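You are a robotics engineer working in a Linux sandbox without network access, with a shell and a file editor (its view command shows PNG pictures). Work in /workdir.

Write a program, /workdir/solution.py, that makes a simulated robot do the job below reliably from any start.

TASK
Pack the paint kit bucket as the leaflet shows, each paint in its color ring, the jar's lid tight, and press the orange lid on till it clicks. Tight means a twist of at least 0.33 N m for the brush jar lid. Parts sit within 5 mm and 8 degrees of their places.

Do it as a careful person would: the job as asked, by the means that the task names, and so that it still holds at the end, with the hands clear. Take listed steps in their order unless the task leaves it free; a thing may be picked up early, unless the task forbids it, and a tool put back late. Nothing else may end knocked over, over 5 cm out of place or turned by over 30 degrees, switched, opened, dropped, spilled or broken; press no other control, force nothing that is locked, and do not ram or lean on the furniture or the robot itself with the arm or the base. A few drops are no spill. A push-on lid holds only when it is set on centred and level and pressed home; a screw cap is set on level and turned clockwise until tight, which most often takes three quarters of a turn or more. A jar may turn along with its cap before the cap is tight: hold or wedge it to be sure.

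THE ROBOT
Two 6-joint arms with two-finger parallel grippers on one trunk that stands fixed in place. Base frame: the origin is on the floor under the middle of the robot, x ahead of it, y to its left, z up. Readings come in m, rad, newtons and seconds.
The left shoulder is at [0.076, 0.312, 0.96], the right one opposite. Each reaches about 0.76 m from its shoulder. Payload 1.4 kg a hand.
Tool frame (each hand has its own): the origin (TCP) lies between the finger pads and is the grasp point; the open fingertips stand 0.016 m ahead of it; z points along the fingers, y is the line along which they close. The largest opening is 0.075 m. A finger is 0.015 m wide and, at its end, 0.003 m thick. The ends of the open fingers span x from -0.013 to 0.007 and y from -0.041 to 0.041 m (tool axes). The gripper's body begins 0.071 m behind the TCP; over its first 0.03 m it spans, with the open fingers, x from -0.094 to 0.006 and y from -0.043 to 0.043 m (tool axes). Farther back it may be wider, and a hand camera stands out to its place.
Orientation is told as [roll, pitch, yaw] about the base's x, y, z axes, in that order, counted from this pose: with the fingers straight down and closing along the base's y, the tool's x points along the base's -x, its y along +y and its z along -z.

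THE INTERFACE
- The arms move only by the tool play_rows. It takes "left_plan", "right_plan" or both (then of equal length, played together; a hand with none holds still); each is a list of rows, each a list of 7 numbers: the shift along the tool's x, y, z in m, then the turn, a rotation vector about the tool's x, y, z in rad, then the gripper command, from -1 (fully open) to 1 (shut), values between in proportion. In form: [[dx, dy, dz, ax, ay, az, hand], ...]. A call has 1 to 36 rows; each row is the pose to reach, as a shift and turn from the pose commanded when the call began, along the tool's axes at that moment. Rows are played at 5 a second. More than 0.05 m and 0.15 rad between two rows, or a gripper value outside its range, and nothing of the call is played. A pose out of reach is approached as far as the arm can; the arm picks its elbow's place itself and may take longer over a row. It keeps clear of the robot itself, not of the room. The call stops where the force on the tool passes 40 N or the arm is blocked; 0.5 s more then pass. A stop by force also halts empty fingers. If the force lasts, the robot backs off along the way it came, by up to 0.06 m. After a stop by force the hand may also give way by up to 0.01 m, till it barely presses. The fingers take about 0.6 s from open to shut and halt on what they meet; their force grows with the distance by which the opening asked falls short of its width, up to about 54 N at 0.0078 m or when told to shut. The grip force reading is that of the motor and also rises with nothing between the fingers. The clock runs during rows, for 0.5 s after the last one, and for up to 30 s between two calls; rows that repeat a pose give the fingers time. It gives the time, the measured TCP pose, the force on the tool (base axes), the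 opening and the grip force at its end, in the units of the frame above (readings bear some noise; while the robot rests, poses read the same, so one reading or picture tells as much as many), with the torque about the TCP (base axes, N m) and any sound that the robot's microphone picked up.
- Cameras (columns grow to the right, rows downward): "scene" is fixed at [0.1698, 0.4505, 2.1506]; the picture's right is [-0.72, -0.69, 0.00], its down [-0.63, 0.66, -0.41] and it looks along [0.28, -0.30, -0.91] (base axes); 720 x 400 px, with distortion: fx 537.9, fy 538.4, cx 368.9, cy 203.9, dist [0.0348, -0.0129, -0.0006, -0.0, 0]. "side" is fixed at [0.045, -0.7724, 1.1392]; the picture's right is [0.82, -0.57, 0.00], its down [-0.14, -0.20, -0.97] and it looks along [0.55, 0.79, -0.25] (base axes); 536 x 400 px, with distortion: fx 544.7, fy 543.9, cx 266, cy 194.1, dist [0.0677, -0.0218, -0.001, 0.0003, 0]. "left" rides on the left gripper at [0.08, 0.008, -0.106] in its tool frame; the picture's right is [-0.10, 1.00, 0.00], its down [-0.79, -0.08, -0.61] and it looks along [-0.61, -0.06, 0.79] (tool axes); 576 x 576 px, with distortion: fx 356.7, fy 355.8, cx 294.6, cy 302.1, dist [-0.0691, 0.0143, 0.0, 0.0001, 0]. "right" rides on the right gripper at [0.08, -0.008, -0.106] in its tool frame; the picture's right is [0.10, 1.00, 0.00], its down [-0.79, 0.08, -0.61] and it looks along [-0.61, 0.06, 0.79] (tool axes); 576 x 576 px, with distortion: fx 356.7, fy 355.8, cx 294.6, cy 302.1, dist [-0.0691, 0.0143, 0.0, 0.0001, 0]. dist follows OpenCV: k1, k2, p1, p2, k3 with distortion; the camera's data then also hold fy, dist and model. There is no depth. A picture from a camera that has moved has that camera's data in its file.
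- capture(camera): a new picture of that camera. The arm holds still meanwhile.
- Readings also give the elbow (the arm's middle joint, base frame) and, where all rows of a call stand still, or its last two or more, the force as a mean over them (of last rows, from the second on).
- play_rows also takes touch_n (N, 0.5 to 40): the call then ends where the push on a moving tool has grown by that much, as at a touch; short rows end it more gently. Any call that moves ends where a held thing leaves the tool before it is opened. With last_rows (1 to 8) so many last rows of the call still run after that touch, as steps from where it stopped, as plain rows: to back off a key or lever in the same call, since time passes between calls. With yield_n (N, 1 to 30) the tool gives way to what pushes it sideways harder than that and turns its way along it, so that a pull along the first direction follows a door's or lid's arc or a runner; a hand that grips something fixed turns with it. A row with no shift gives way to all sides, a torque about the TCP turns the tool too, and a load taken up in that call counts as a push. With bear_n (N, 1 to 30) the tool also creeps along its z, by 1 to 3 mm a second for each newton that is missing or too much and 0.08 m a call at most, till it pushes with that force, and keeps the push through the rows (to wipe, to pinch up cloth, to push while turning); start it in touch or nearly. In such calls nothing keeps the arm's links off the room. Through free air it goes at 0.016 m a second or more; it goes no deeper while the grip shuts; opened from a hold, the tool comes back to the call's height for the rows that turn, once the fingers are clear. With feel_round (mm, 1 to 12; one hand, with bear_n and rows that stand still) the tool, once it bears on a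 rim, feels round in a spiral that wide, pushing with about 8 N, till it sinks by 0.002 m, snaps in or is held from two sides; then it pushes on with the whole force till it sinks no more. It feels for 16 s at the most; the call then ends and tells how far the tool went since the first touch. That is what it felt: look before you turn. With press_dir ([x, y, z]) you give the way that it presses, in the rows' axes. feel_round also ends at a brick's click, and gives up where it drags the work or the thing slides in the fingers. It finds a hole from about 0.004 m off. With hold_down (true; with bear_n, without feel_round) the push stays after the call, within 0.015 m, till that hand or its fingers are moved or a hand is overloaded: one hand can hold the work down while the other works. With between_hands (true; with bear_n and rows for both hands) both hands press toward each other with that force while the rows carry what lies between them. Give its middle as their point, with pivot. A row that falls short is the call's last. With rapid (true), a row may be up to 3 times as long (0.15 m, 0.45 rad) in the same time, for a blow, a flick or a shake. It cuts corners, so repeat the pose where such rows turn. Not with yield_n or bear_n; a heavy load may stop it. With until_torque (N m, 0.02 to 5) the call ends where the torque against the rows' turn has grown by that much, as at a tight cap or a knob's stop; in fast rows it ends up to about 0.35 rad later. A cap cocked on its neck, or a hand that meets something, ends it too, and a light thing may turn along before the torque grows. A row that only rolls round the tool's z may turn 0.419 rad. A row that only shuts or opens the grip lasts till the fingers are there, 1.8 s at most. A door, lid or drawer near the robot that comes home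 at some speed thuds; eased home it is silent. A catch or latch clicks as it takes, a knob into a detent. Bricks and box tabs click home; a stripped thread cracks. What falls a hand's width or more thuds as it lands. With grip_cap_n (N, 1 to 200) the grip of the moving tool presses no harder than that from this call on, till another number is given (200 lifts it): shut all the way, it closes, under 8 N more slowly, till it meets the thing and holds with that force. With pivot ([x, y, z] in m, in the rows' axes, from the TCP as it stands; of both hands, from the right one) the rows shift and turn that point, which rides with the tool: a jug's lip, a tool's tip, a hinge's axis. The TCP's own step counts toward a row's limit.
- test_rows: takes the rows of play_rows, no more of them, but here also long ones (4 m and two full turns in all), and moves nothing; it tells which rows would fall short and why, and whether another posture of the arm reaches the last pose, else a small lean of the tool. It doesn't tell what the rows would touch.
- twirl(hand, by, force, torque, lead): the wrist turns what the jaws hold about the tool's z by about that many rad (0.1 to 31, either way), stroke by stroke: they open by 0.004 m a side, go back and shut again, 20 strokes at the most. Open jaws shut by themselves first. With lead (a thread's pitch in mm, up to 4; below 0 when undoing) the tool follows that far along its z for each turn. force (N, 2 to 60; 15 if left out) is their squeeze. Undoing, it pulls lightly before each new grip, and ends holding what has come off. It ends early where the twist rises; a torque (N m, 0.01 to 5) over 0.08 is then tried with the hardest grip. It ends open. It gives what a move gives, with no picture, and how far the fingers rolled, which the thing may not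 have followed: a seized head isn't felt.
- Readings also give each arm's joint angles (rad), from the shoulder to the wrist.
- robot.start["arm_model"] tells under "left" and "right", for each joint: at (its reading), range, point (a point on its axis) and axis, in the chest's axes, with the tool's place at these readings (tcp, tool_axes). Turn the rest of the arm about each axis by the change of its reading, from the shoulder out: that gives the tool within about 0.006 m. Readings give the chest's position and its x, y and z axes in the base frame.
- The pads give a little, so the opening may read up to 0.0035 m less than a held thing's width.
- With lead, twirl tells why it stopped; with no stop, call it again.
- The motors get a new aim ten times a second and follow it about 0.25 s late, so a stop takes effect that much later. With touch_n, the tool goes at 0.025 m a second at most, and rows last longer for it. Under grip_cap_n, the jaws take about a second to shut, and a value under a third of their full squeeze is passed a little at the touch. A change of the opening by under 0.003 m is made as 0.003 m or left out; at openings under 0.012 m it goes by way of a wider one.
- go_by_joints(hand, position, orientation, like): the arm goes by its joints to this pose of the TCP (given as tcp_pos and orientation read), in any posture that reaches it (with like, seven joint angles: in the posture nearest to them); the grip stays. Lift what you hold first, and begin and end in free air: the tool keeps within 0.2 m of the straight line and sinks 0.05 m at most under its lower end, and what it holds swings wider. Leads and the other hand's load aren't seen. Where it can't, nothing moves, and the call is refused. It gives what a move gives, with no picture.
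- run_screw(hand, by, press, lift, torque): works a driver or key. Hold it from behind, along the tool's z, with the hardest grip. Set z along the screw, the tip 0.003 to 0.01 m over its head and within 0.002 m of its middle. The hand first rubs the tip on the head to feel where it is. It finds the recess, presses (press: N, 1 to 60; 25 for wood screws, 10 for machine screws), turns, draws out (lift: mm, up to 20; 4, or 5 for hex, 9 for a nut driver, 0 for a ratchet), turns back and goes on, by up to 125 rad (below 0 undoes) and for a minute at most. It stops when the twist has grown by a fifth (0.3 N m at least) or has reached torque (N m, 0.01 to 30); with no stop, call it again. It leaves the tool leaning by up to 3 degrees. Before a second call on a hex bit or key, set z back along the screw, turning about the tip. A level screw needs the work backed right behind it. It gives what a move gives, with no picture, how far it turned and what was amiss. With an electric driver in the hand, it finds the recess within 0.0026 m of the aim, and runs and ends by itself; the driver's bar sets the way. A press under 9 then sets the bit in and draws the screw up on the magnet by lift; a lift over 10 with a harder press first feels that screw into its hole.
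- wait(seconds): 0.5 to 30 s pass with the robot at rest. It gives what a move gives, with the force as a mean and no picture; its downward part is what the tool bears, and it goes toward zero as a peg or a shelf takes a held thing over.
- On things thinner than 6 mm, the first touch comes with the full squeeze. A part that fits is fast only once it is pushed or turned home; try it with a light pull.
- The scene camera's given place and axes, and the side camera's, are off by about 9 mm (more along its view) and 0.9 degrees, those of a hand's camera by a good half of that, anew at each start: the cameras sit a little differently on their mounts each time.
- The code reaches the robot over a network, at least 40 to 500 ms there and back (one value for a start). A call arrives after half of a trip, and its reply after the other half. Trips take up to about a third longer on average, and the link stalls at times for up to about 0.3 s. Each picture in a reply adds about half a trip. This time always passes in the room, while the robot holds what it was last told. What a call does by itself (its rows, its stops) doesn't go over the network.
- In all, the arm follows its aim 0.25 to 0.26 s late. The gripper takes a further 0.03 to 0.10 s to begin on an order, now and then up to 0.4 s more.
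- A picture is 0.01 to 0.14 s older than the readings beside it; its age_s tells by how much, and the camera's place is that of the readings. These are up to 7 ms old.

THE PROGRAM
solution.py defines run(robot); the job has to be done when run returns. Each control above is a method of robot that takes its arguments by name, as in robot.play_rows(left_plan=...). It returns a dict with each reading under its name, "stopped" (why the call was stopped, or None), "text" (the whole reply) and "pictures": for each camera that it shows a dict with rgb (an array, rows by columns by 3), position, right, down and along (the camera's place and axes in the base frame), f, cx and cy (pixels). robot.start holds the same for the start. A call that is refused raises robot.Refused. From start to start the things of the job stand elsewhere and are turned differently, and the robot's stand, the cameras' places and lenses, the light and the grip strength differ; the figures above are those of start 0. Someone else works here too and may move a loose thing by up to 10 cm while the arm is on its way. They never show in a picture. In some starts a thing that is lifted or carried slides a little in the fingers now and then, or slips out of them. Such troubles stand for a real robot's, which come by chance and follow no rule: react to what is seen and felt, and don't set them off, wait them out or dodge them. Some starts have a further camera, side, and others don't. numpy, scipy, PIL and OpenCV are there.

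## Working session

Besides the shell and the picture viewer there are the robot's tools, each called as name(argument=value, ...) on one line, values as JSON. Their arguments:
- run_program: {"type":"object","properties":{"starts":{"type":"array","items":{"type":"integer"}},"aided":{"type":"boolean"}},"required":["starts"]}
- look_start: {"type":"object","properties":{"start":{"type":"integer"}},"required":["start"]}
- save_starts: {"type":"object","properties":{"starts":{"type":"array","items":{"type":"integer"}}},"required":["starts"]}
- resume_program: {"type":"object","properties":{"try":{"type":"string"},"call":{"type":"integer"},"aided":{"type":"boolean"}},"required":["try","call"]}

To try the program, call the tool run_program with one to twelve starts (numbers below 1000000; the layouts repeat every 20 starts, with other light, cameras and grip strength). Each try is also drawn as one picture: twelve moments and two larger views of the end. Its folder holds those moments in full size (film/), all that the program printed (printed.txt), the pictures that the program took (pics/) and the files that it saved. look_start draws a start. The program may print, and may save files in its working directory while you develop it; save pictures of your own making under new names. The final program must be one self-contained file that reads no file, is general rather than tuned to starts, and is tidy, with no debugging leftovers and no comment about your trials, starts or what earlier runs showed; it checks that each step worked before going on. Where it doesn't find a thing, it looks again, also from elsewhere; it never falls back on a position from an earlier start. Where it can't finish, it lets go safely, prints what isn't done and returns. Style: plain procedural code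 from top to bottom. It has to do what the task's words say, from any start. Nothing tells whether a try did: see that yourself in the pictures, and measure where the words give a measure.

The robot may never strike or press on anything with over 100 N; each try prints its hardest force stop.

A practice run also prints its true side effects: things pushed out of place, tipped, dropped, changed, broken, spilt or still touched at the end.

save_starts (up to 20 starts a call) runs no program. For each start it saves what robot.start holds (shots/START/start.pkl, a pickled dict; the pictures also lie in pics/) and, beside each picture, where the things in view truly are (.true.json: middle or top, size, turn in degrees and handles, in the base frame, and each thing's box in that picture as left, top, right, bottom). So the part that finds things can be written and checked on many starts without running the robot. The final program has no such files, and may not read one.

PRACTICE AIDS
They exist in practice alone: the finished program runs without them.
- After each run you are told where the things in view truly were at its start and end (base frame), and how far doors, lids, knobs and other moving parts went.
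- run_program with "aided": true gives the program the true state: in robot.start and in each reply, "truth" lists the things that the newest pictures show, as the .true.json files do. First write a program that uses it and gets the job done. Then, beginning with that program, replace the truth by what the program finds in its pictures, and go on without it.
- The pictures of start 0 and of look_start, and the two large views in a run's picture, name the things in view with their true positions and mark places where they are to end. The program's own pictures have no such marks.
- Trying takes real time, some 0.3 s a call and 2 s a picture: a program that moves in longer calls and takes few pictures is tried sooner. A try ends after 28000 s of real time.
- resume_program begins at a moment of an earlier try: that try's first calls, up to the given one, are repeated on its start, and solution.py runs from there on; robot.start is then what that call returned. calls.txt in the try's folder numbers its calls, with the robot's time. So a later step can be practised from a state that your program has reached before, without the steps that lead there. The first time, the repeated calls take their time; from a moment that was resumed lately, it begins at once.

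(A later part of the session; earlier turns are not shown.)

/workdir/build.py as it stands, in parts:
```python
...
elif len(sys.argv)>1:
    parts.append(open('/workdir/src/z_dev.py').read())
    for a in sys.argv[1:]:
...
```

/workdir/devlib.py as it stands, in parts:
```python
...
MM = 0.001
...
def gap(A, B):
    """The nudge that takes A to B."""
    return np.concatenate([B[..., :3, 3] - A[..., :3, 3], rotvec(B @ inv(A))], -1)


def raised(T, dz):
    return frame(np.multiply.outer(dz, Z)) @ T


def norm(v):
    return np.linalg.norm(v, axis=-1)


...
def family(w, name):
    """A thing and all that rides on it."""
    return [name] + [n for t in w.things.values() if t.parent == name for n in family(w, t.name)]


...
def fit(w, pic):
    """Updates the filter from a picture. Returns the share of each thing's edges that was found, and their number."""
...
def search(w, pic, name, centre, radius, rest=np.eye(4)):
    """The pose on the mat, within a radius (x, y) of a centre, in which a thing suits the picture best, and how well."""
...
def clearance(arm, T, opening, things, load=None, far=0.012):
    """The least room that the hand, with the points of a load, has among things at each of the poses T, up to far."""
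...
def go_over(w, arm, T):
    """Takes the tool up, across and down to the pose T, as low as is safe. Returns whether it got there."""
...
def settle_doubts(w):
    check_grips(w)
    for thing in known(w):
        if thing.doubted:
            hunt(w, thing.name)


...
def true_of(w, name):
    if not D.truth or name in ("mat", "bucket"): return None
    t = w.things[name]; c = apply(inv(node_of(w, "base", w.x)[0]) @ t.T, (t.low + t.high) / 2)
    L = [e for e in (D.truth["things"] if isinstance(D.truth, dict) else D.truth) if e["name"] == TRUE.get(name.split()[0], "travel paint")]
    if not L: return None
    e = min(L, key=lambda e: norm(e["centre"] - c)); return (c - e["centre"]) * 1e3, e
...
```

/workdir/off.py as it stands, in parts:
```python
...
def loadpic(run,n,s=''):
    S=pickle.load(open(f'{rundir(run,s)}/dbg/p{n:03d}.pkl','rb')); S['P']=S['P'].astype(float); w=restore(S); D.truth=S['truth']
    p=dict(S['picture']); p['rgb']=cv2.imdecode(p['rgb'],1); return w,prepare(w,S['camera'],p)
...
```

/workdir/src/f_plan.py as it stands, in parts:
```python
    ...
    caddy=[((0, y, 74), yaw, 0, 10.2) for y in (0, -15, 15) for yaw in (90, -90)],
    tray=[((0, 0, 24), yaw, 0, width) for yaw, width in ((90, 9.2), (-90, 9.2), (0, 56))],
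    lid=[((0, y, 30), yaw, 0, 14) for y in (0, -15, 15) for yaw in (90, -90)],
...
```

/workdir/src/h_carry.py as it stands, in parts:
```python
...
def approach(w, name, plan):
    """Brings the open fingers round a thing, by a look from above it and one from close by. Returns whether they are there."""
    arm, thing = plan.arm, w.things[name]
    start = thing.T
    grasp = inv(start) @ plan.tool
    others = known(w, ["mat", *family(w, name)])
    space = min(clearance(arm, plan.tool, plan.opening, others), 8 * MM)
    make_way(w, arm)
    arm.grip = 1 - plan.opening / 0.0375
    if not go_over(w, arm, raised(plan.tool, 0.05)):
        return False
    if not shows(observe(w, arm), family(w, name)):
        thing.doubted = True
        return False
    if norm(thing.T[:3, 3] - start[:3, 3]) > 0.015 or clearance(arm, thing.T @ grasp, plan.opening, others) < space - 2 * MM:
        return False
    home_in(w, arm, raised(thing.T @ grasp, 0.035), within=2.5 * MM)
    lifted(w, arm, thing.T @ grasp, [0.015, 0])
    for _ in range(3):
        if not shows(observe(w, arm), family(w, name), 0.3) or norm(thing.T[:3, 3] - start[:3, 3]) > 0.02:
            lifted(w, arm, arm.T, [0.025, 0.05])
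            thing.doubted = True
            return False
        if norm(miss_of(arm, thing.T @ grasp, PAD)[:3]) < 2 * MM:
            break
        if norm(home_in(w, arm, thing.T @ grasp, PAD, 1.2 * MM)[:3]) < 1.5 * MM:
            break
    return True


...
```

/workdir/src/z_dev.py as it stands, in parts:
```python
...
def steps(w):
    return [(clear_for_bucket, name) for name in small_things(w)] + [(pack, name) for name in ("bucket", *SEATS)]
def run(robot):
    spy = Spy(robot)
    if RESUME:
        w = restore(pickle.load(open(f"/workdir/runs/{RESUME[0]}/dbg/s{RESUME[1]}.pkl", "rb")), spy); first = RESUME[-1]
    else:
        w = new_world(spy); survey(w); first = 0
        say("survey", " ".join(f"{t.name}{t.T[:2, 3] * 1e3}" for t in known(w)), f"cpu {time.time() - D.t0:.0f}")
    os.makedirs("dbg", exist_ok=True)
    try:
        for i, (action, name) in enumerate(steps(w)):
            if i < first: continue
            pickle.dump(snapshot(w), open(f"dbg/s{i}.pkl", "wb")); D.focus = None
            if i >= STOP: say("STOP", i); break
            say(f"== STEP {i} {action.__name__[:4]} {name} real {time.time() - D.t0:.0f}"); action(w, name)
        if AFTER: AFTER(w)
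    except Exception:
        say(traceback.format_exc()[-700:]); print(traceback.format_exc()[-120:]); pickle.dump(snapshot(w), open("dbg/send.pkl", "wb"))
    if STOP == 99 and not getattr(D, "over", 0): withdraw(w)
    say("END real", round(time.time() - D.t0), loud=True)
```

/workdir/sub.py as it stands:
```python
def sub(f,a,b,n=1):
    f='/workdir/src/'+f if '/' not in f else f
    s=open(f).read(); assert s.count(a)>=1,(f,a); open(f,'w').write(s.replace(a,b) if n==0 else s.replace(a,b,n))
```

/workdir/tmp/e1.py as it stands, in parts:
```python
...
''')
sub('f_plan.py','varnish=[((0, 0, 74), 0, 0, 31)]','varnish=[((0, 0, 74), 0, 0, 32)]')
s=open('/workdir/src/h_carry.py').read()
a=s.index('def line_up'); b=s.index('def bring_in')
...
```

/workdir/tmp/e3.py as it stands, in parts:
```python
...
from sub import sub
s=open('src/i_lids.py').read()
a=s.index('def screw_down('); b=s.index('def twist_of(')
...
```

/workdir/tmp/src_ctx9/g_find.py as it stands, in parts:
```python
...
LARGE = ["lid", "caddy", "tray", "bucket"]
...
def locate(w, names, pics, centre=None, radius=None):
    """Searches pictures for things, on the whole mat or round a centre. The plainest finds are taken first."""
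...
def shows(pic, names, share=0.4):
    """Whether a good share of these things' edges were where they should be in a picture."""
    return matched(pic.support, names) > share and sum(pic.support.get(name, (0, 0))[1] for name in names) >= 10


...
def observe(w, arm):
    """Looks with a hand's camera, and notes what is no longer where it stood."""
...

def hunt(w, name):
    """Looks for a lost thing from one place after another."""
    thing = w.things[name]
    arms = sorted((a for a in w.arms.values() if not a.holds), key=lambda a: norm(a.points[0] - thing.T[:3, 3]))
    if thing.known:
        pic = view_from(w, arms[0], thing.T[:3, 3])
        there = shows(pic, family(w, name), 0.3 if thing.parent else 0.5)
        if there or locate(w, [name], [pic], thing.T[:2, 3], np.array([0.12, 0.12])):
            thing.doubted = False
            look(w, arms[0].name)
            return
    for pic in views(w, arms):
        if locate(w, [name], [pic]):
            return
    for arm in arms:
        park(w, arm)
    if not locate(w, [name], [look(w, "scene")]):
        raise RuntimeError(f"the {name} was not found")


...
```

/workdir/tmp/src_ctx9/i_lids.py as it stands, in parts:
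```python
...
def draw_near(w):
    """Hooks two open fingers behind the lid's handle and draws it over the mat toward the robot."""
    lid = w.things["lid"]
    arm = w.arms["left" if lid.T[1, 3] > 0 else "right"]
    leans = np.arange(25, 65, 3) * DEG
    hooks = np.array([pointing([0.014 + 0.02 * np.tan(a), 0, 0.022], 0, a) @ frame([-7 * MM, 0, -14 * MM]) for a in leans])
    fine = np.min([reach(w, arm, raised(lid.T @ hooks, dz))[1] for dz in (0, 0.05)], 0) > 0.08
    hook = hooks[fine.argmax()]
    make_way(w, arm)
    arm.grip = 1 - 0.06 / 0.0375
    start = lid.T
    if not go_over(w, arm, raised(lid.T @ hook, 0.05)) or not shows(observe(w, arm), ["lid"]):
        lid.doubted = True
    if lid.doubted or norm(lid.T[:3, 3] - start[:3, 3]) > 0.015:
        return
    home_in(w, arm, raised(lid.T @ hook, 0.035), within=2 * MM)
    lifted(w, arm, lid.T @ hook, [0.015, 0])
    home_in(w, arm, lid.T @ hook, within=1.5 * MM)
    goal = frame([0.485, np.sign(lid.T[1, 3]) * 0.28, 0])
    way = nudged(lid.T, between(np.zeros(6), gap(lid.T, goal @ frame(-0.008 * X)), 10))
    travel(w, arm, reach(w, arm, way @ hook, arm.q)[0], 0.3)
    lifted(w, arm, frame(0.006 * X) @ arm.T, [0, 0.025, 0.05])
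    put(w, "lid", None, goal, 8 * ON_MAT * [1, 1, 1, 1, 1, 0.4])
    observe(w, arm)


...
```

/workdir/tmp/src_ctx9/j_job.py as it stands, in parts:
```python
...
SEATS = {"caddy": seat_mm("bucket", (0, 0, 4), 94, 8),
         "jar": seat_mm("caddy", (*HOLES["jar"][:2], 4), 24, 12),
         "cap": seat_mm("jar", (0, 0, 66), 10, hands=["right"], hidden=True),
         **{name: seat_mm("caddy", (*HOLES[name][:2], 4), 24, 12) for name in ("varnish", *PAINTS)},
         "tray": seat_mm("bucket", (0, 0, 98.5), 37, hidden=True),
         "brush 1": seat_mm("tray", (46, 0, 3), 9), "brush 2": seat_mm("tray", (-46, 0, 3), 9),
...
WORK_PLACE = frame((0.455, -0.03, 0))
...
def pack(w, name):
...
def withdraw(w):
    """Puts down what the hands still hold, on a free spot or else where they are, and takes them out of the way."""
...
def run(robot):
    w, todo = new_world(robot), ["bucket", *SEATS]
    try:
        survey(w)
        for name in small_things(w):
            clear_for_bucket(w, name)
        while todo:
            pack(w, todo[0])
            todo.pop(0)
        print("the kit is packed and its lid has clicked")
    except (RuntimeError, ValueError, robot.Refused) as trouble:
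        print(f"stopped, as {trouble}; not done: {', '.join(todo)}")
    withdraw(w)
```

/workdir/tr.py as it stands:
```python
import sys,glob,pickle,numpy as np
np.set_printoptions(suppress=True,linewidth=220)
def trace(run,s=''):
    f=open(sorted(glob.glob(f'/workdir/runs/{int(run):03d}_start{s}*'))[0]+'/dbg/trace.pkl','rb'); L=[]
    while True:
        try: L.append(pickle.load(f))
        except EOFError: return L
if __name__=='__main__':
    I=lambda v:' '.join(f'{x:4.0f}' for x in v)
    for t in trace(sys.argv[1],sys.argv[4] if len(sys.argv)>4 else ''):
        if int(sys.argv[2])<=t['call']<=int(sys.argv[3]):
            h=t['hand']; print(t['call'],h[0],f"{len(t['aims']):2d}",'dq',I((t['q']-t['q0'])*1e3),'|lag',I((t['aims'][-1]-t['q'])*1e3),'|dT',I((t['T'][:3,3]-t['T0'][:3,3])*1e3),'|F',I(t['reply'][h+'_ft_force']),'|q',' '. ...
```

```bash
cd /workdir && python tr.py 40 646 662 14 2>&1 | cut -c1-220; python m.py 40 s=start14 155 156 159 160
```

```text
647 r  9 dq  -15  -21   94  -96   -0   -4 |lag    6  -39   18  -12   10   -7 |dT   -1   -7  -12 |F    5    0   -1 |q 0.01 1.12 0.88 0.49 1.60 0.02
648 r  9 dq    7   -2  -42   42   -3    8 |lag    5  -37   37  -33   12   -8 |dT    2    5   12 |F    5   -0   -0 |q 0.02 1.12 0.84 0.53 1.60 0.03
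649 r  6 dq   -6   36   93 -134    2   -3 |lag   -3   24   14  -19   12   -4 |dT   -2   -1  -39 |F   -0    0    2 |q 0.01 1.16 0.94 0.39 1.60 0.03
651 r  8 dq   11    7   -4  -11    1    9 |lag    6   17   31  -25   10  -10 |dT    2    4   -1 |F    1    1    2 |q 0.02 1.16 0.93 0.38 1.60 0.04
652 r  9 dq   -7   -1    5   -8   -0   -6 |lag    8   19   27   -8    7  -10 |dT    0   -2   -0 |F    2   -1    4 |q 0.02 1.16 0.94 0.38 1.60 0.03
653 r  8 dq    1    2  -11   23   -2   -2 |lag    9   17   36  -17    7   -9 |dT   -2    0    0 |F    1   -0    3 |q 0.02 1.16 0.93 0.40 1.60 0.03
655 r  9 dq    4   49  -99   49   -8  -11 |lag    6   20   32  -10    3  -11 |dT    8    3   -0 |F    2   -0    4 |q 0.02 1.21 0.83 0.45 1.59 0.02
656 r  9 dq   -4    4   -4   -6   -6   -7 |lag    7   16   38   -1    5   -7 |dT    2   -1   -0 |F    3   -1    5 |q 0.02 1.22 0.82 0.44 1.59 0.01
657 r  9 dq    3    0   -8   27    3    5 |lag    6   16   43  -13    3   -7 |dT   -4    1   -0 |F    1   -1    5 |q 0.02 1.22 0.82 0.47 1.59 0.01
658 r  2 dq   -1    0   -2   -1   -1    1 |lag    1   -0    2    1    1   -1 |dT    1   -0    1 |F   -3    0    2 |q 0.02 1.22 0.81 0.47 1.59 0.02
659 r  3 dq    2   -1    1   -1   -3    1 |lag   -1    1    1    2    4   -1 |dT    0    1    0 |F   -2   -1    0 |q 0.02 1.21 0.81 0.47 1.59 0.02
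660 r  3 dq   -0    1   -8    7   -2   -0 |lag   -1   -0   10   -5    6   -1 |dT    1    0    2 |F   -7   -0   -1 |q 0.02 1.22 0.81 0.47 1.58 0.02
661 r  6 dq   -2  -48  -75  130   -2   -1 |lag    2  -29  -24   22    8   -0 |dT   -2   -0   40 |F    0    0   -1 |q 0.02 1.17 0.73 0.60 1.58 0.02
662 r  4 dq   -2   -3    3    2    9   -4 |lag   -5  -40    7   -4   11   -7 |dT   -1   -1    0 |F    2    1   -2 |q 0.02 1.17 0.73 0.61 1.59 0.01
```

View /workdir/tmp/a.png

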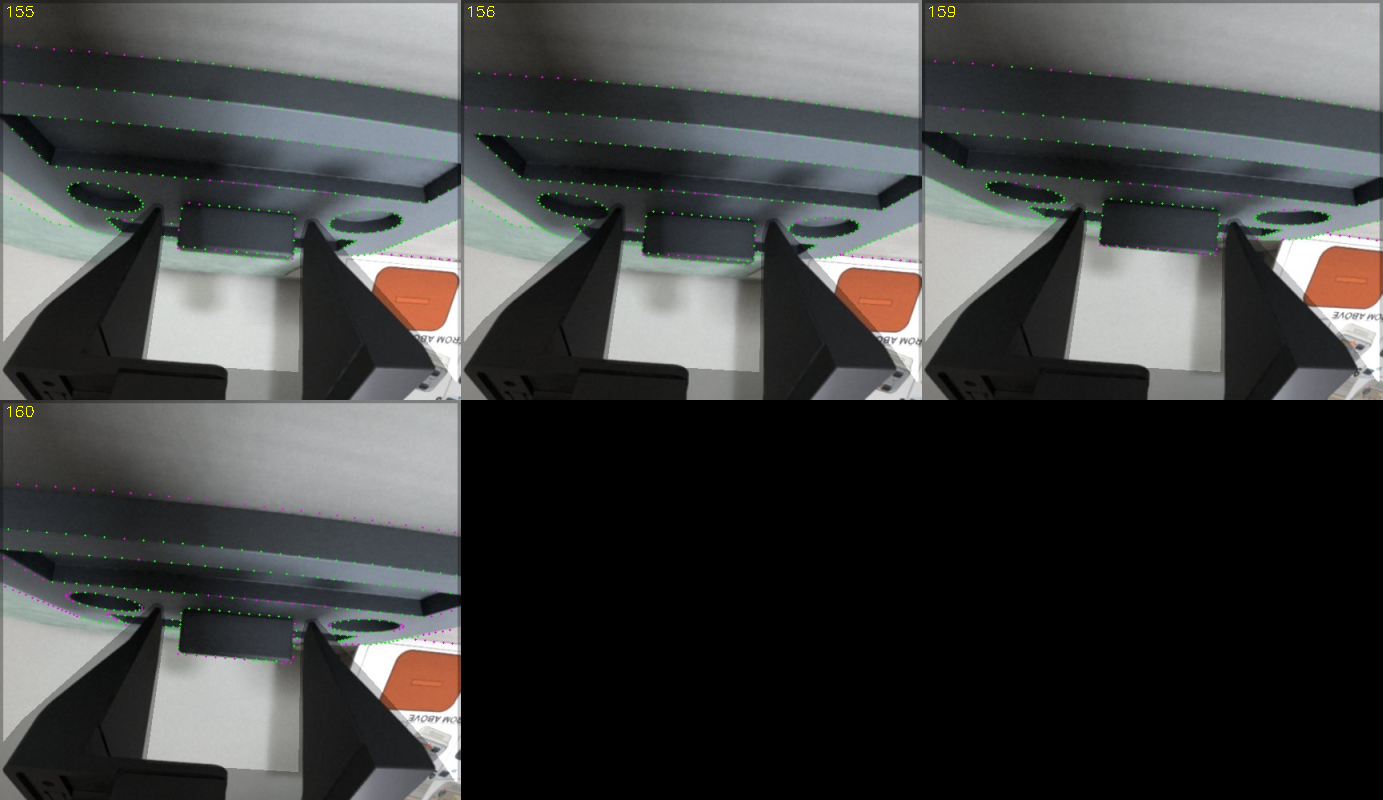

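```bash
cd /workdir && grep -H "LOST\|left the tool" runs/*/dbg/log.txt | cut -c1-200; ls runs | wc -l; for d in runs/03[0-9]_* runs/040_*; do echo -n "$(basename $d):$(grep -c '== STEP' $d/dbg/log.txt 2>/dev/null) "; done; echo; python - <<'EOF'
import re,glob,collections,numpy as np
G=collections.defaultdict(list)
for d in glob.glob('/workdir/runs/040_*'):
    L=open(d+'/dbg/log.txt').read().split('\n')
    for i,l in enumerate(L):
        if re.search(r'\] take \w.* at ',l):
            m=re.search(r'\| ([a-z]+)[ \d]* ([\d.]+)/(\d+)',L[i+1])
            if m: G[m.group(1)].append(float(m.group(2)))
for k,v in G.items(): print(k,np.sort(v))
EOF
```

```text
runs/040_start13/dbg/log.txt:[140]   ! play_rows {} stopped in row 1 (left hand): the held thing left the tool; the commanded pose is now the measured one
runs/040_start13/dbg/log.txt:[140] NOTE LOST bucket at [621.4   2.9  20.9]
62
030_start0:0 031_start0:0 032_start0:0 033_start0:2 034_start0:0 035_start0:2 036_start10:28 036_start5:30 036_start6:27 036_start7:18 036_start8:28 036_start9:17 037_start7:1 038_start10:1 039_start10:1 040_start11:30 040_start13:30 040_start14:30 040_start15:30 040_start16:30 040_start17:30 040_start18:24 040_start19:30 
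brush [0.5  0.57 0.59 0.6  0.6  0.61 0.61 0.61 0.62 0.63 0.63 0.63 0.64 0.65
 0.66 0.67 0.71 0.71 0.71 0.73 0.75 0.77 0.78 0.8  0.8  0.82 0.86 0.88
 0.88 0.89 0.91 0.94]
cap [0.7  0.71 0.75 0.77 0.8  0.82 0.84 0.86 0.9  0.91 0.91 0.93 0.95 0.95
 0.98 0.98]
dauber [0.66 0.68 0.68 0.69 0.7  0.72 0.73 0.73 0.73 0.73 0.74 0.74 0.75 0.75
 0.77 0.77 0.77 0.79 0.79 0.79 0.81 0.82 0.82 0.82 0.83 0.84 0.85 0.86
 0.86 0.87]
bucket [0.66 0.73 0.74 0.77 0.78 0.79 0.8  0.84 0.84]
caddy [0.78 0.84 0.85 0.85 0.88 0.89 0.92 0.93]
jar [0.52 0.54 0.56 0.72 0.83 0.85 0.86 0.87]
varnish [0.81 0.85 0.85 0.85 0.86 0.86 0.91 0.92]
yellow [0.5  0.61 0.61 0.62 0.65 0.65 0.66 0.79]
orange [0.78 0.78 0.8  0.82 0.82 0.82 0.83 0.84]
red [0.73 0.73 0.8  0.81 0.83 0.83 0.84 0.84]
purple [0.79 0.8  0.81 0.81 0.82 0.83 0.84 0.85 0.86 0.86 0.86]
blue [0.71 0.75 0.77 0.78 0.78 0.8  0.81 0.82]
green [0.67 0.67 0.7  0.71 0.72 0.75 0.79]
tray [0.04 0.43 0.51 0.53 0.54 0.85 0.88 0.89 0.9  0.91 0.92 0.92 0.93 0.94
 0.97]
lid [0.88 0.93 0.93 0.94 0.94 0.95 0.96]
```

```bash
cd /workdir && cat > tmp/ed.py <<'EOF'
from sub import sub
sub('f_plan.py','''    tray=[((0, 0, 24), yaw, 0, width) for yaw, width in ((90, 9.2), (-90, 9.2), (0, 56))],''','''    tray=[((0, 0, 26.5), yaw, 0, 9.2) for yaw in (90, -90)] + [((2, 0, 28), 0, 0, 56)],''')
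sub('g_find.py','''def hunt(w, name):''','''def found_anew(w, pic, name):
    """Searches round the place of a thing that fits a picture badly. A large one may half fit by its long edges alone."""
    thing = w.things[name]
    if shows(pic, family(w, name), 0.3 if thing.parent else 0.7 if name in LARGE else 0.5):
        return False
    return bool(locate(w, [name], [pic], thing.T[:2, 3], np.array([0.12, 0.12])))


def still_there(w, arm, name):
    """Looks at a thing from close above, and tells whether it stands about where it was."""
    thing = w.things[name]
    before, pic = thing.T[:3, 3], observe(w, arm)
    if name in LARGE and found_anew(w, pic, name):
        pic = observe(w, arm)
    thing.doubted = not shows(pic, family(w, name))
    return not thing.doubted and norm(thing.T[:3, 3] - before) < 0.015


def hunt(w, name):''')
sub('g_find.py','''        there = shows(pic, family(w, name), 0.3 if thing.parent else 0.5)
        if there or locate(w, [name], [pic], thing.T[:2, 3], np.array([0.12, 0.12])):
''','''        if found_anew(w, pic, name) or shows(pic, family(w, name), 0.3 if thing.parent else 0.5):
''')
sub('h_carry.py','''    if not go_over(w, arm, raised(plan.tool, 0.05)):
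        return False
    if not shows(observe(w, arm), family(w, name)):
        thing.doubted = True
        return False
    if norm(thing.T[:3, 3] - start[:3, 3]) > 0.015 or clearance(arm, thing.T @ grasp, plan.opening, others) < space - 2 * MM:
        return False
''','''    if not go_over(w, arm, raised(plan.tool, 0.05)) or not still_there(w, arm, name):
        return False
    if clearance(arm, thing.T @ grasp, plan.opening, others) < space - 2 * MM:
        return False
''')
sub('i_lids.py','''    start = lid.T
    if not go_over(w, arm, raised(lid.T @ hook, 0.05)) or not shows(observe(w, arm), ["lid"]):
        lid.doubted = True
    if lid.doubted or norm(lid.T[:3, 3] - start[:3, 3]) > 0.015:
        return
''','''    if not go_over(w, arm, raised(lid.T @ hook, 0.05)) or not still_there(w, arm, "lid"):
        return
''')
EOF
./r tmp/ed.py
cat > tmp/t8.py <<'EOF'
from off import *
import time
for st,n in (('16',200),('16',201),('16',203),('16',205),('19',131),('19',132),('19',134)):
    w,pic=loadpic(40,n,st); pic.support=fit(w,pic); t=time.time(); e0=true_of(w,'tray')[0]; r=found_anew(w,pic,'tray'); e1=true_of(w,'tray')[0]
    s=fit(w,pic)
    print(st,n,round(pic.support['tray'][0],2),e0,r,e1,true_of(w,'tray')[0],round(s['tray'][0],2),f'{time.time()-t:.1f}s')
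EOF
./r tmp/t8.py
```

```text
16 200 0.05 [-20.1 -46.3  -4.4] False [-20.1 -46.3  -4.4] [-20.1 -46.3  -4.4] 0.05 2.3s
16 201 0.51 [ -0.5 -29.4  -4.6] True [-0.1 -2.1 -4.7] [-0.1 -2.1 -4.6] 0.92 2.3s
16 203 0.08 [-20.7 -31.8  -4.7] True [-0.1  0.  -4.9] [-0.1  0.5 -4.9] 0.96 1.4s
16 205 0.54 [ -3.6 -26.8  -4.9] True [-2.9 -0.2 -4.9] [-2.6 -0.1 -4.9] 0.96 2.5s
19 131 0.04 [ -0.  -38.9  -8.1] False [ -0.  -38.9  -8.1] [  0.1 -39.   -8.2] 0.08 2.6s
19 132 0.07 [ -0.  -38.8  -8.2] True [18.6 13.1 -8.5] [18.5 13.6 -8.5] 0.93 1.3s
19 134 0.43 [ 19.1 -14.4  -8.7] True [18.5 12.5 -8.8] [19.1 12.4 -8.9] 0.84 2.4s
```

```bash
cd /workdir && cat > tmp/ed.py <<'EOF'
from sub import sub
sub('j_job.py','''def run(robot):''','''def pack_surely(w, name):
    """Packs a thing. If that fails, it empties the hands, looks at the bucket and the thing afresh, and tries once more."""
    try:
        pack(w, name)
    except RuntimeError as trouble:
        print(f"trying again, as {trouble}")
        withdraw(w)
        w.things["bucket"].doubted = w.things[name].doubted = True
        settle_doubts(w)
        if norm(gap(w.things["bucket"].T, WORK_PLACE) * [1, 1, 1, 0.1, 0.1, 0.1]) > 0.02:
            pack(w, "bucket")
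        pack(w, name)


def run(robot):''')
sub('j_job.py','''            pack(w, todo[0])
''','''            pack_surely(w, todo[0])
''')
sub('z_dev.py','[(pack, name) for name in ("bucket", *SEATS)]','[(pack_surely, name) for name in ("bucket", *SEATS)]')
EOF
./r tmp/ed.py; ls runs | tail -6; head -3 runs/044*/dbg/log.txt; python build.py dev VERB=2 "RESUME=('040_start13',24)"; python -c "import solution"
```

```text
040_start19
041_start13
042_start13
043_start13
044_start13
044_start15
==> runs/044_start13/dbg/log.txt <==
[4] tray 0 [ 0.4 -1.4 -1.   3.8 -2.4  4.3]
[5] tray 0 [ 0.2 -0.2  0.4 -5.4  4.   3. ]
[6] tray 0 [-0.1  0.5 -0.6  9.5 -0.1  1.4]

==> runs/044_start15/dbg/log.txt <==
[4] tray 0 [-2.1  0.  -3.1  0.6  0.6  9.1]
[5] tray 0 [ 1.5  0.7  0.5  4.1 -0.4 -2.6]
[6] tray 0 [ 0.5  1.2  1.   5.5 -7.5  3. ]
```

resume_program(try="040_start13", call=717, aided=true)

```text
start 13: the program ran to its end; ended at 1955 s after 254 calls; force stops 0; side effects: none; picture: runs/045_start13/film.png
truly, at the start (base frame, m): paint caddy middle [0.505, -0.29, 0.791], turned -90.0 degrees; travel paint middle [0.455, 0.253, 0.79], turned -16.0 degrees; travel paint middle [0.525, 0.385, 0.79], turned 95.0 degrees; travel paint middle [0.455, 0.385, 0.79], turned -90.0 degrees; travel paint middle [0.525, 0.253, 0.79], turned 169.0 degrees; travel paint middle [0.455, 0.187, 0.79], turned 21.0 degrees; travel paint middle [0.455, 0.319, 0.79], turned -53.0 degrees; varnish bottle middle [0.525, 0.319, 0.79], turned -10.0 degrees; brush jar middle [0.525, 0.187, 0.787], turned -90.0 degrees; brush tray middle [0.68, -0.295, 0.766], turned -90.0 degrees; short foam brush middle [0.445, -0.01, 0.757], turned -90.0 degrees; sponge dauber middle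 [0.45, -0.14, 0.764], turned -90.0 degrees; short foam brush middle [0.5, -0.01, 0.757], turned -90.0 degrees; sponge dauber middle [0.515, -0.14, 0.764], turned -90.0 degrees; brush jar lid middle [0.455, 0.13, 0.757], turned -90.0 degrees; paint kit lid middle [0.665, 0.285, 0.768], turned -90.0 degrees
truly, at the end (base frame, m): paint caddy middle [0.461, -0.036, 0.795], turned -90.0 degrees; travel paint middle [0.422, 0.032, 0.798], turned -101.0 degrees; travel paint middle [0.421, -0.014, 0.798], turned 169.0 degrees; travel paint middle [0.422, -0.06, 0.798], turned -13.0 degrees; travel paint middle [0.5, 0.033, 0.798], turned -37.0 degrees; travel paint middle [0.501, -0.013, 0.798], turned -146.0 degrees; travel paint middle [0.5, -0.061, 0.798], turned -100.0 degrees; varnish bottle middle [0.498, -0.105, 0.798], turned -73.0 degrees; brush jar middle [0.424, -0.103, 0.795], turned -64.0 degrees; brush tray middle [0.462, -0.038, 0.864], turned -90.0 degrees; short foam brush middle [0.415, -0.04, 0.859], turned -90.0 degrees; sponge dauber middle [0.46, -0.104, 0.866], turned -134.0 degrees; short foam brush middle [0.508, -0.037, 0.859], turned -90.0 degrees; sponge dauber middle [0.461, 0.028, 0.866], turned 14.0 degrees; brush jar lid middle [0.424, -0.103, 0.829], turned 146.0 degrees; paint kit lid middle [0.461, -0.038, 0.893], turned -90.0 degrees
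[971 1955s] END real 1787
```

```bash
cd /workdir; ./sm 45; grep -v " look " runs/045_start13/dbg/log.txt | cut -c1-200 | head -120
```

```text
#### /workdir/runs/045_start13

24 tray [717] R37/0 v 
25 brush 1 [747] R20/-90 v 
26 brush 2 [773] R8/1 v 
27 dauber 1 [800] R30/0 xxv 
28 dauber 2 [848] R22/-0 v 
29 lid [874] draw_near L30/-89 xxxxxv {play_rows {} heard: snap} END real 1787 

[717] == STEP 24 pack tray real 1228
[717] take tray at [ 680.1 -291.3    0. ] right merit 5.2 lean 37 bearing 0
[724]   home [ -1.   -9.4 -23.6   2.9   5.3  -5.3] -> [ 4.1  0.2  6.1  0.4 -0.9  0.5] 3
[726]   home [ 0.7  0.7 -2.4 -0.1 -4.   0.4] -> [ 0.7  0.7 -2.4 -0.1 -4.   0.4] 0
[727]   home [ 0.6  0.7 -2.4  0.  -4.   0.7] -> [ 0.6  0.7 -2.4  0.  -4.   0.7] 0
[728]   home [ 0.6  0.7 -2.3  0.  -4.   0.7] -> [ 0.6  0.7 -2.3  0.  -4.   0.7] 0
[730]   shut 55.4
[730] take -> True
[730] set tray w 55.4 on bucket [457.  -34.8  98.9]
[736]   home [  3.7  -3.5  -6.2   5.6 -15.1  -6.9] -> [-1.1  0.5 -1.   7.7 -1.   1.8] 1
[743]   lower True from [ 0.2 -0.6  0.2] to [ 0.4 -0.1  0.4] q2 1.60 drop 0 Fz 0.0->1.0
[747] set_down -> True
[747] == STEP 25 pack brush 1 real 1290
[747] take brush 1 at [ 408.5 -255.     0.1] right merit 3.4 lean 20 bearing -90
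[755]   home [  1.3  -1.  -14.4  -3.   -2.3  -0.5] -> [-1.7  0.7 -2.3  7.  17.6  9.2] 3
[759]   shut 14.7
[759] take -> True
[759] set brush 1 w 14.7 on tray [503.4 -34.6 102.3]
[764]   home [  5.3  -0.1 -12.3  -2.4 -20.7  -4. ] -> [-0.1  1.8  3.3  2.3 -1.6  4.7] 2
[769]   lower True from [ 0.5 -0.6  4. ] to [0.  0.9 0.6] q2 1.10 drop 0 Fz 1.2->3.0
[773] set_down -> True
[773] == STEP 26 pack brush 2 real 1341
[773] take brush 2 at [ 456.4 -423.8   -0. ] right merit 4.0 lean 8 bearing 1
[779]   home [ -0.3   0.3 -16.2  -1.5   1.6 -25.2] -> [ 0.7 -0.4 -0.8 -0.9  9.7  0.9] 2
[783]   shut 14.7
[783] take -> True
[783] set brush 2 w 14.7 on tray [412.1 -35.2 102. ]
[788]   home [  7.8   2.5 -10.9  19.9 -23.6  -2.2] -> [-0.3  0.8  1.4  1.8 -0.7  1.9] 2
[792]   home [ 1.1 -0.7 -1.3 31.   1.1  1.4] -> [ -0.4   0.1   1.6   3.4 -11.8  -4.3] 2
[796]   lower True from [ 0.4  0.4 -2.3] to [-0.5 -0.1  1.5] q2 1.25 drop 0 Fz 0.8->5.5
[800] set_down -> True
[800] == STEP 27 pack dauber 1 real 1394
[800] take dauber 1 at [ 416.1 -390.2    0. ] right merit 5.3 lean 30 bearing 0
[806]   home [  0.3   0.4 -13.1  -7.8   9.9   0.8] -> [-1.3  0.2 -1.3  4.6  3.  -3.1] 2
[811]   home [ 0.2 -1.4  2.6 -1.9 -6.6  1.1] -> [  1.5   0.4   1.7  -6.3 -18.1   0.7] 3
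[813]   home [  1.6   0.6   1.9  -5.9 -18.8   1.4] -> [ -0.7  -0.2   1.2  -1.8 -13.6   3.7] 1
[815]   shut 7.4
[815] take -> True
[815] set dauber 1 w 7.4 on tray [457.8  30.4 102.1]
[820]   home [  8.4   4.2 -13.1  27.6 -26.3  -5.2] -> [ 0.7 -0.2 -2.9  1.3 -8.  -0.1] 2
[823]   lower False from [ 0.5  0.5 -0.2] to [0.1 0.6 8.1] q2 1.09 drop 0 Fz 0.8->0.3
[829]   home [  2.1   1.7   0.3  11.9 -14.   -0.4] -> [  0.5   0.7   0.5   4.4 -11.9   0.6] 3
[831]   lower False from [-0.6 -0.3 -0.4] to [-0.5 -0.3  8.7] q2 1.07 drop 0 Fz 0.3->1.5
[837]   home [  1.3   3.3   2.2  15.8 -26.4  -0.7] -> [ 0.   1.7  5.1 -3.5 -7.   0.3] 3
[840]   home [ 0.3  1.8  4.9 -1.8 -6.5 -0.3] -> [-0.2  0.5  0.4 -2.9 -3.6 -1.7] 2
[844]   lower True from [-1.8 -0.3 -0.2] to [-1.4 -0.6  1.8] q2 1.12 drop 0 Fz 1.6->7.7
[848] set_down -> True
[848] == STEP 28 pack dauber 2 real 1503
[848] take dauber 2 at [ 586.8 -185.8   -0. ] right merit 5.4 lean 22 bearing -0
[854]   home [ -1.5   1.4 -18.6  -3.7   4.9   1.2] -> [-1.6  0.1 -1.1 -3.2 14.7 -1.9] 2
[858]   shut 7.4
[858] take -> True
[858] set dauber 2 w 7.4 on tray [ 457.5 -101.5  102. ]
[862]   home [  6.    6.8  -6.2  14.2 -43.5  10.4] -> [ 0.7 -0.2  0.9  2.8  0.3 -0.4] 1
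[866]   home [-0.  -0.9 -3.9 -2.5  6.9 -0.9] -> [-0.4  0.2 -1.3 -6.9  7.4  1.6] 2
[870]   lower True from [-0.  -0.2  1. ] to [-0.8 -1.   0.3] q2 1.50 drop 0 Fz 0.8->5.1
[874] set_down -> True
[874] == STEP 29 pack lid real 1559
[879]   home [ -4.5   8.8 -32.4   8.6  37.8   6.9] -> [ 0.2  0.9  4.4  0.4 -7.   1.9] 2
[881]   home [-2.5  0.6 -5.8  0.3  9.3  1.1] -> [ 0.6 -0.2  3.2 -1.6 -0.8  0.4] 1
[884] draw_near -> None
[884] take lid at [487.1 278.6  -0.4] left merit 5.3 lean 30 bearing -89
[890]   home [ -0.4   3.3 -16.8   7.8   0.8  20.4] -> [-0.4 -0.2 -3.5 -3.7  5.  -5. ] 2
[895]   home [ 2.   0.1 -0.3  1.3 -7.4 -1.6] -> [ 0.6  0.3 -0.6  2.8  0.7  0.5] 3
[897]   shut 13.4
[897] take -> True
[901]   home [  0.7   0.7  -4.6 -18.  -24.2  -5.3] -> [  0.7   0.7  -4.6 -18.  -24.2  -5.3] 0
[906]   home [ 1.4  0.2 -0.2 -0.5  1.8 -5.2] -> [ 0.2  1.3 -1.5  7.   6.8  2.8] 3
[910]   home [-0.   1.4 -1.6  7.5  8.2  2.6] -> [ 0.1  0.2  0.7  4.1  5.7 -2.8] 3
[912]   lower False from [-0.2 -0.1 -0.9] to [-0.5  0.5  9.9] q2 1.09 drop 0 Fz 0.3->0.3
[918]   home [  3.7  -2.3   6.7 -12.2 -15.7  -3.6] -> [ 1.1 -0.9  4.6 -5.3 -4.5  3.2] 3
[920]   home [ 1.1 -1.   4.5 -4.9 -3.9  3.4] -> [-0.1  0.6  0.7  2.2 -2.9 -1.4] 1
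[922]   lower False from [ 0.3 -0.9 -0.7] to [-0.6 -1.   9. ] q2 1.06 drop 0 Fz 1.2->-0.6
[926]   lower False from [-1.7 -0.1 -3.5] to [-1.7 -0.1 10.6] q2 1.04 drop 0 Fz -2.3->-0.4
[932]   home [  4.    0.4   4.1 -16.2 -33.3  -3. ] -> [ 0.9 -0.1  1.1 -1.8 -9.6  2.5] 3
[934]   lower False from [-0.5  1.9 -0.8] to [0.  1.3 9.9] q2 1.06 drop 0 Fz -0.2->-0.4
[940]   home [  4.   -2.8   3.6  -9.  -22.6   1.7] -> [ 0.7 -1.4  2.3 -6.7 -9.4 -0.6] 3
[944]   home [  0.8  -1.5   2.5  -7.8 -10.6  -0.3] -> [ 0.3 -0.1  1.2 -4.3 -3.6  7. ] 3
[946]   lower False from [ 1.9 -0.3 -1.1] to [ 1.2 -1.3  9.6] q2 1.03 drop 0 Fz 1.0->-0.1
[952]   home [  0.1  -1.7  -0.4  -8.8 -20.9   9.3] -> [ -1.2   0.4  -2.9  -9.7 -11.6   2. ] 3
[956]   home [ -1.2   0.6  -2.7 -11.  -12.    2. ] -> [ -0.1   0.7  -0.2 -11.1 -13.4   5.5] 3
[961]   lower True from [ 0.1 -2.5  0.2] to [ 0.4 -3.8  1.6] q2 1.02 drop 0 Fz -0.8->4.2
[965]   ! play_rows {} heard: snap
[966] press_home -> True
[971] END real 1787
```

```bash
cd /workdir && python tr.py 45 819 846 13 | cut -c1-200; python tr.py 45 906 962 13 | cut -c1-200
```

```text
819 r 10 dq  -12   -7   91 -123   -1   -4 |lag   11    5   -2    1   13   -7 |dT    9    4  -18 |F    3    3    2 |q 0.74 0.78 0.98 0.99 1.92 0.65
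820 r  9 dq    6    1  -35   41   -6    4 |lag   11   -1   13  -14   18   -7 |dT   -4    1    8 |F    2    2    1 |q 0.75 0.78 0.95 1.03 1.91 0.66
821 r  5 dq    1   -5  140 -144    6    3 |lag   11  -25   18  -14   16  -11 |dT    1    1  -32 |F    4    4    1 |q 0.75 0.78 1.09 0.88 1.92 0.66
823 r 11 dq    1   19   -0    1   -1   -0 |lag    4   34    3   -2    5   -0 |dT   -1   -1   -9 |F   -0   -0    0 |q 0.75 0.80 1.09 0.88 1.92 0.66
824 r  1 dq   -2   -3    4   -4    1   -1 |lag    2    3   -4    4   -1    1 |dT    0   -0    0 |F    3    2    0 |q 0.75 0.79 1.09 0.88 1.92 0.66
825 r  4 dq   -1   -6  -23   31   -1   -0 |lag    3  -20  -27   20   -0    1 |dT   -1   -1    8 |F   -1   -1   -1 |q 0.74 0.79 1.07 0.91 1.92 0.66
827 r  8 dq   -1    2  -15   -2    1    2 |lag   -6   -2   19  -15  -14   13 |dT    3    3    4 |F    1    2    1 |q 0.74 0.79 1.06 0.91 1.92 0.66
828 r  8 dq   -0   -0   26  -15   -1    2 |lag   -7    0    7   -6  -15   13 |dT   -2   -2   -7 |F    1    2    2 |q 0.74 0.79 1.08 0.89 1.92 0.66
829 r  9 dq   -4   -1  -10   10   -6   -2 |lag   -5    1    5   -8   -9   14 |dT    1   -1    3 |F    3    3    0 |q 0.74 0.79 1.07 0.90 1.91 0.66
831 r 10 dq    1   17    1   -1    1   -2 |lag    2   38  -11    6    3    5 |dT   -1   -1   -8 |F   -1   -0    2 |q 0.74 0.81 1.07 0.90 1.91 0.66
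832 r  2 dq   -0   -0   -1    1   -0   -0 |lag    0    0    1   -1    0    0 |dT   -0   -0    0 |F    1    1    0 |q 0.74 0.81 1.07 0.90 1.91 0.66
833 r  4 dq   -0   -9  -12   24   -0    1 |lag    0  -17  -33   22    1   -0 |dT   -2   -1    6 |F   -1    0   -3 |q 0.74 0.80 1.06 0.93 1.91 0.66
835 r  9 dq    7  -23   36  -45   11    2 |lag   -8   -0    3   -4  -15   13 |dT    3    2    4 |F    2    2   -0 |q 0.75 0.77 1.09 0.88 1.92 0.66
836 r  8 dq   -0   -1  -12   16   -1    4 |lag  -10    1   20  -19  -17   12 |dT   -0   -0    3 |F    2    2    1 |q 0.75 0.77 1.08 0.90 1.92 0.67
837 r  8 dq   -7   -0   39  -33  -11   -3 |lag   -4    0    0   -1   -8   14 |dT   -0   -3  -10 |F    3    4    1 |q 0.74 0.77 1.12 0.86 1.91 0.66
839 r  9 dq    8    1  -40   31   14    4 |lag   -8   -1   22  -18  -15   12 |dT    2    2   10 |F    2    3    2 |q 0.75 0.77 1.08 0.90 1.92 0.67
840 r  8 dq   -6   -1   23  -17  -12   -4 |lag   -5    1   19  -15   -9   15 |dT   -0   -2   -6 |F    2    3    2 |q 0.74 0.77 1.10 0.88 1.91 0.66
842 r 10 dq    1   28   -3   -0    3   -1 |lag    1   27    7   -2    1    5 |dT   -1   -1  -12 |F    0   -0    1 |q 0.74 0.80 1.10 0.88 1.91 0.66
843 r  6 dq   -0   -5   22  -24   -0   -1 |lag    1   36   20  -15    1    5 |dT    0    0   -3 |F    1    2    8 |q 0.74 0.79 1.12 0.86 1.91 0.66
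845 r  2 dq   -0   -1    1   -5    1   -2 |lag    0    1   -1    5   -1    2 |dT    1    1    1 |F   -0    0    2 |q 0.74 0.79 1.12 0.85 1.91 0.66
846 r  3 dq   -0    0   -1    1   -0   -0 |lag    0    1    1    4   -1    2 |dT    0    0    0 |F   -0    1   -0 |q 0.74 0.79 1.12 0.85 1.91 0.66
906 l  9 dq    2    2  -13    9   -5   -0 |lag   -3   -2    4   -8  -18    7 |dT    0   -1    3 |F    4   -2    1 |q 0.62 0.72 1.07 0.94 1.16 -0.91
908 l  8 dq   -0   -1   14   -3    1    1 |lag   -4    1   -6   -5  -17    8 |dT   -2    2   -4 |F    0   -0   -1 |q 0.62 0.72 1.09 0.94 1.16 -0.91
909 l  9 dq   -1   -0  -23   11    2    6 |lag   -4    0    9  -15  -17    3 |dT    3   -1    7 |F    2   -1    1 |q 0.62 0.72 1.06 0.95 1.16 -0.90
910 l  8 dq    0    1   18  -13   -0   -4 |lag   -5   -1    6  -11  -18    2 |dT   -1    1   -5 |F    3   -3    0 |q 0.62 0.72 1.08 0.94 1.16 -0.91
912 l 10 dq    2   15    6   -4    2    1 |lag    1   37  -15    6   -8  -11 |dT   -1    1   -8 |F   -1    2    0 |q 0.62 0.73 1.09 0.93 1.17 -0.90
913 l  2 dq   -1   -0   -2    2   -1   -1 |lag    1    0    2   -2    1    1 |dT    0   -0    1 |F    0   -1   -0 |q 0.62 0.73 1.09 0.93 1.16 -0.91
914 l  4 dq   -0   -2   -7   17   -1    0 |lag    2    2  -44   31    2    1 |dT   -2    1    2 |F   -2    1   -3 |q 0.62 0.73 1.08 0.95 1.16 -0.91
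916 l  9 dq   -2    1  -34   17    5    3 |lag   -5   -1   -1   -7  -18    3 |dT    4   -1    9 |F    4   -3    0 |q 0.62 0.73 1.05 0.97 1.17 -0.90
917 l  8 dq   -1   -2  -11    6   -8   -7 |lag   -3    2   20  -23  -18    3 |dT    1   -1    4 |F    1   -2    2 |q 0.62 0.73 1.03 0.97 1.16 -0.91
918 l  8 dq    2    1   38  -26    1   -4 |lag   -3   -1    5  -13  -19    6 |dT   -2    1  -11 |F    2   -2    0 |q 0.62 0.73 1.07 0.95 1.16 -0.91
920 l  9 dq   -1    1  -14    6   -4    6 |lag   -3   -1    3   -9  -16    3 |dT    1   -1    4 |F    2   -3    1 |q 0.62 0.73 1.06 0.95 1.16 -0.91
922 l 10 dq    2   18    4   -3   -3   -1 |lag    2   35  -16    7   -2   -7 |dT   -1    0  -10 |F   -5    3   -1 |q 0.62 0.75 1.06 0.95 1.16 -0.91
923 l  2 dq   -1   -2   -1    0   -1    2 |lag    1    2    1   -0    1   -2 |dT    0   -0    1 |F    2   -0   -0 |q 0.62 0.75 1.06 0.95 1.16 -0.91
924 l  4 dq   -1    0  -22   26   -0   -1 |lag    2   -0  -32   26    1   -1 |dT   -0    0    6 |F   -2    2   -2 |q 0.62 0.75 1.04 0.98 1.16 -0.91
926 l  9 dq   -0    9    4   -4    0    0 |lag    2   38  -21   18    1   -1 |dT   -0    0   -5 |F   -4    3   -0 |q 0.62 0.76 1.04 0.97 1.16 -0.91
927 l  2 dq    1   -1   -4    3    3    2 |lag   -1    1    4   -3   -3   -2 |dT    0   -0    1 |F    3   -2   -1 |q 0.62 0.76 1.04 0.98 1.16 -0.91
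928 l  4 dq   -1   -0  -16   25   -3   -2 |lag    1   24  -33   21   -0    0 |dT   -2    1    4 |F   -5    4   -2 |q 0.62 0.76 1.02 1.00 1.16 -0.91
930 l 10 dq   -6  -24   41  -46    7   -5 |lag   -3   -8    4   -8  -16    8 |dT    4    2   -0 |F    3   -3    0 |q 0.61 0.73 1.07 0.95 1.16 -0.91
931 l  9 dq    2   -1  -27   27   -1   -6 |lag   -3    1   15  -19  -20    9 |dT    0   -0    7 |F    2   -1    0 |q 0.61 0.73 1.04 0.98 1.16 -0.92
932 l  8 dq   -0   -0   18  -14   -7    1 |lag   -2    0   10  -17  -15    9 |dT   -1   -0   -4 |F    1   -1   -0 |q 0.61 0.73 1.06 0.97 1.15 -0.92
934 l 10 dq    2   18    5   -9   -0    1 |lag    3   35  -10    4   -3   -3 |dT    0   -0   -9 |F   -1    1   -0 |q 0.61 0.75 1.06 0.96 1.15 -0.92
935 l  1 dq   -1    0   -4    4   -0   -1 |lag    1   -0    4   -4    0    1 |dT    0   -0    1 |F   -1    0   -1 |q 0.61 0.75 1.06 0.96 1.15 -0.92
936 l  4 dq    0   -2  -18   23    0    1 |lag    1   25  -30   23    0    0 |dT   -1    1    5 |F   -5    4   -3 |q 0.61 0.75 1.04 0.99 1.15 -0.92
938 l  9 dq   -0   -0   -4  -14   12   11 |lag   -4   -6    8  -12  -17    3 |dT    4   -1    1 |F    1   -1    0 |q 0.61 0.75 1.04 0.97 1.17 -0.91
939 l  9 dq    0    1  -15   10   -7  -15 |lag   -3   -1   15  -18  -16    9 |dT    1   -2    4 |F    2   -2    1 |q 0.61 0.75 1.02 0.98 1.16 -0.92
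940 l  8 dq    0    1   13   -6    2    6 |lag   -1   -1    9  -17  -17    8 |dT   -1    1   -4 |F    3   -2    0 |q 0.61 0.75 1.03 0.98 1.16 -0.91
942 l  9 dq    3   -3   -3  -11   -0    4 |lag   -3    3    4   -5  -17    3 |dT    2   -2    2 |F    2   -2    0 |q 0.62 0.74 1.03 0.97 1.16 -0.91
943 l  8 dq   -0   -0  -11   20   -1   -4 |lag   -4    0   12  -16  -16    3 |dT   -1    1    3 |F    2   -2   -0 |q 0.62 0.74 1.02 0.99 1.16 -0.92
944 l  8 dq   -1    2   12  -11    1   -6 |lag   -4   -2   10  -16  -16    9 |dT    0    0   -3 |F    3   -2    1 |q 0.62 0.75 1.03 0.98 1.16 -0.92
946 l 10 dq    1   20   -1   -1   -6   -1 |lag    2   32   -4   -2    2   -1 |dT   -1   -1   -9 |F   -5    4   -0 |q 0.62 0.77 1.03 0.97 1.15 -0.92
947 l  1 dq   -1   -2   -0    0   -1    2 |lag    1    2    0   -0    1   -2 |dT   -0   -0    1 |F   -2    1   -2 |q 0.62 0.76 1.03 0.98 1.15 -0.92
948 l  4 dq   -0    2  -38   40   -0   -3 |lag    1   23  -17   12    1    1 |dT   -0    0    9 |F   -5    3   -2 |q 0.61 0.77 0.99 1.02 1.15 -0.92
950 l  8 dq    2   -1   15  -17   11   12 |lag   -3    1   -1   -6  -14    8 |dT    1    1   -4 |F    1   -3    0 |q 0.62 0.77 1.01 1.00 1.16 -0.91
951 l  9 dq    3   -1  -18   10   -2   -4 |lag   -3    1    4  -10  -16    8 |dT    1   -1    6 |F    2   -2    1 |q 0.62 0.76 0.99 1.01 1.16 -0.92
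952 l  8 dq    0    0   -6    3    0    4 |lag   -2   -0   15  -17  -18    5 |dT    0   -0    2 |F    3   -2    0 |q 0.62 0.76 0.98 1.01 1.16 -0.91
954 l  8 dq   -1    1   14  -10   -7   -7 |lag   -2   -1   11  -13  -15    9 |dT   -1    0   -4 |F    2   -2    1 |q 0.62 0.77 1.00 1.00 1.16 -0.92
955 l  9 dq    2   -2    6   -2    5    4 |lag   -4    2   -0   -6  -16    8 |dT   -0    1   -1 |F    3   -2    0 |q 0.62 0.76 1.00 1.00 1.16 -0.91
956 l  9 dq    0   -1   -8    4   -0    1 |lag   -5    1   -0   -6  -18    6 |dT    1   -1    3 |F    3   -2   -1 |q 0.62 0.76 1.00 1.00 1.16 -0.91
958 l 10 dq    0   28   -0    1    1   -0 |lag    1   26  -15    6   -7   -5 |dT   -1    1  -13 |F   -4    2   -2 |q 0.62 0.79 1.00 1.00 1.16 -0.91
959 l  7 dq    1   -0   15  -19   -2   -1 |lag    0    4   18  -21   -4   -4 |dT    0   -1   -3 |F    1   -1    2 |q 0.62 0.79 1.01 0.99 1.16 -0.91
960 l  6 dq   -1   -5   13  -14   -2   -1 |lag    1    5   24  -26   -2   -3 |dT    0   -0   -2 |F    1    1    4 |q 0.62 0.79 1.02 0.97 1.16 -0.92
962 l  5 dq    0   -1   10   -7    0    3 |lag    1   51   30   42   24   -4 |dT   -1    0   -2 |F    0    1    7 |q 0.62 0.78 1.03 0.96 1.16 -0.91
```

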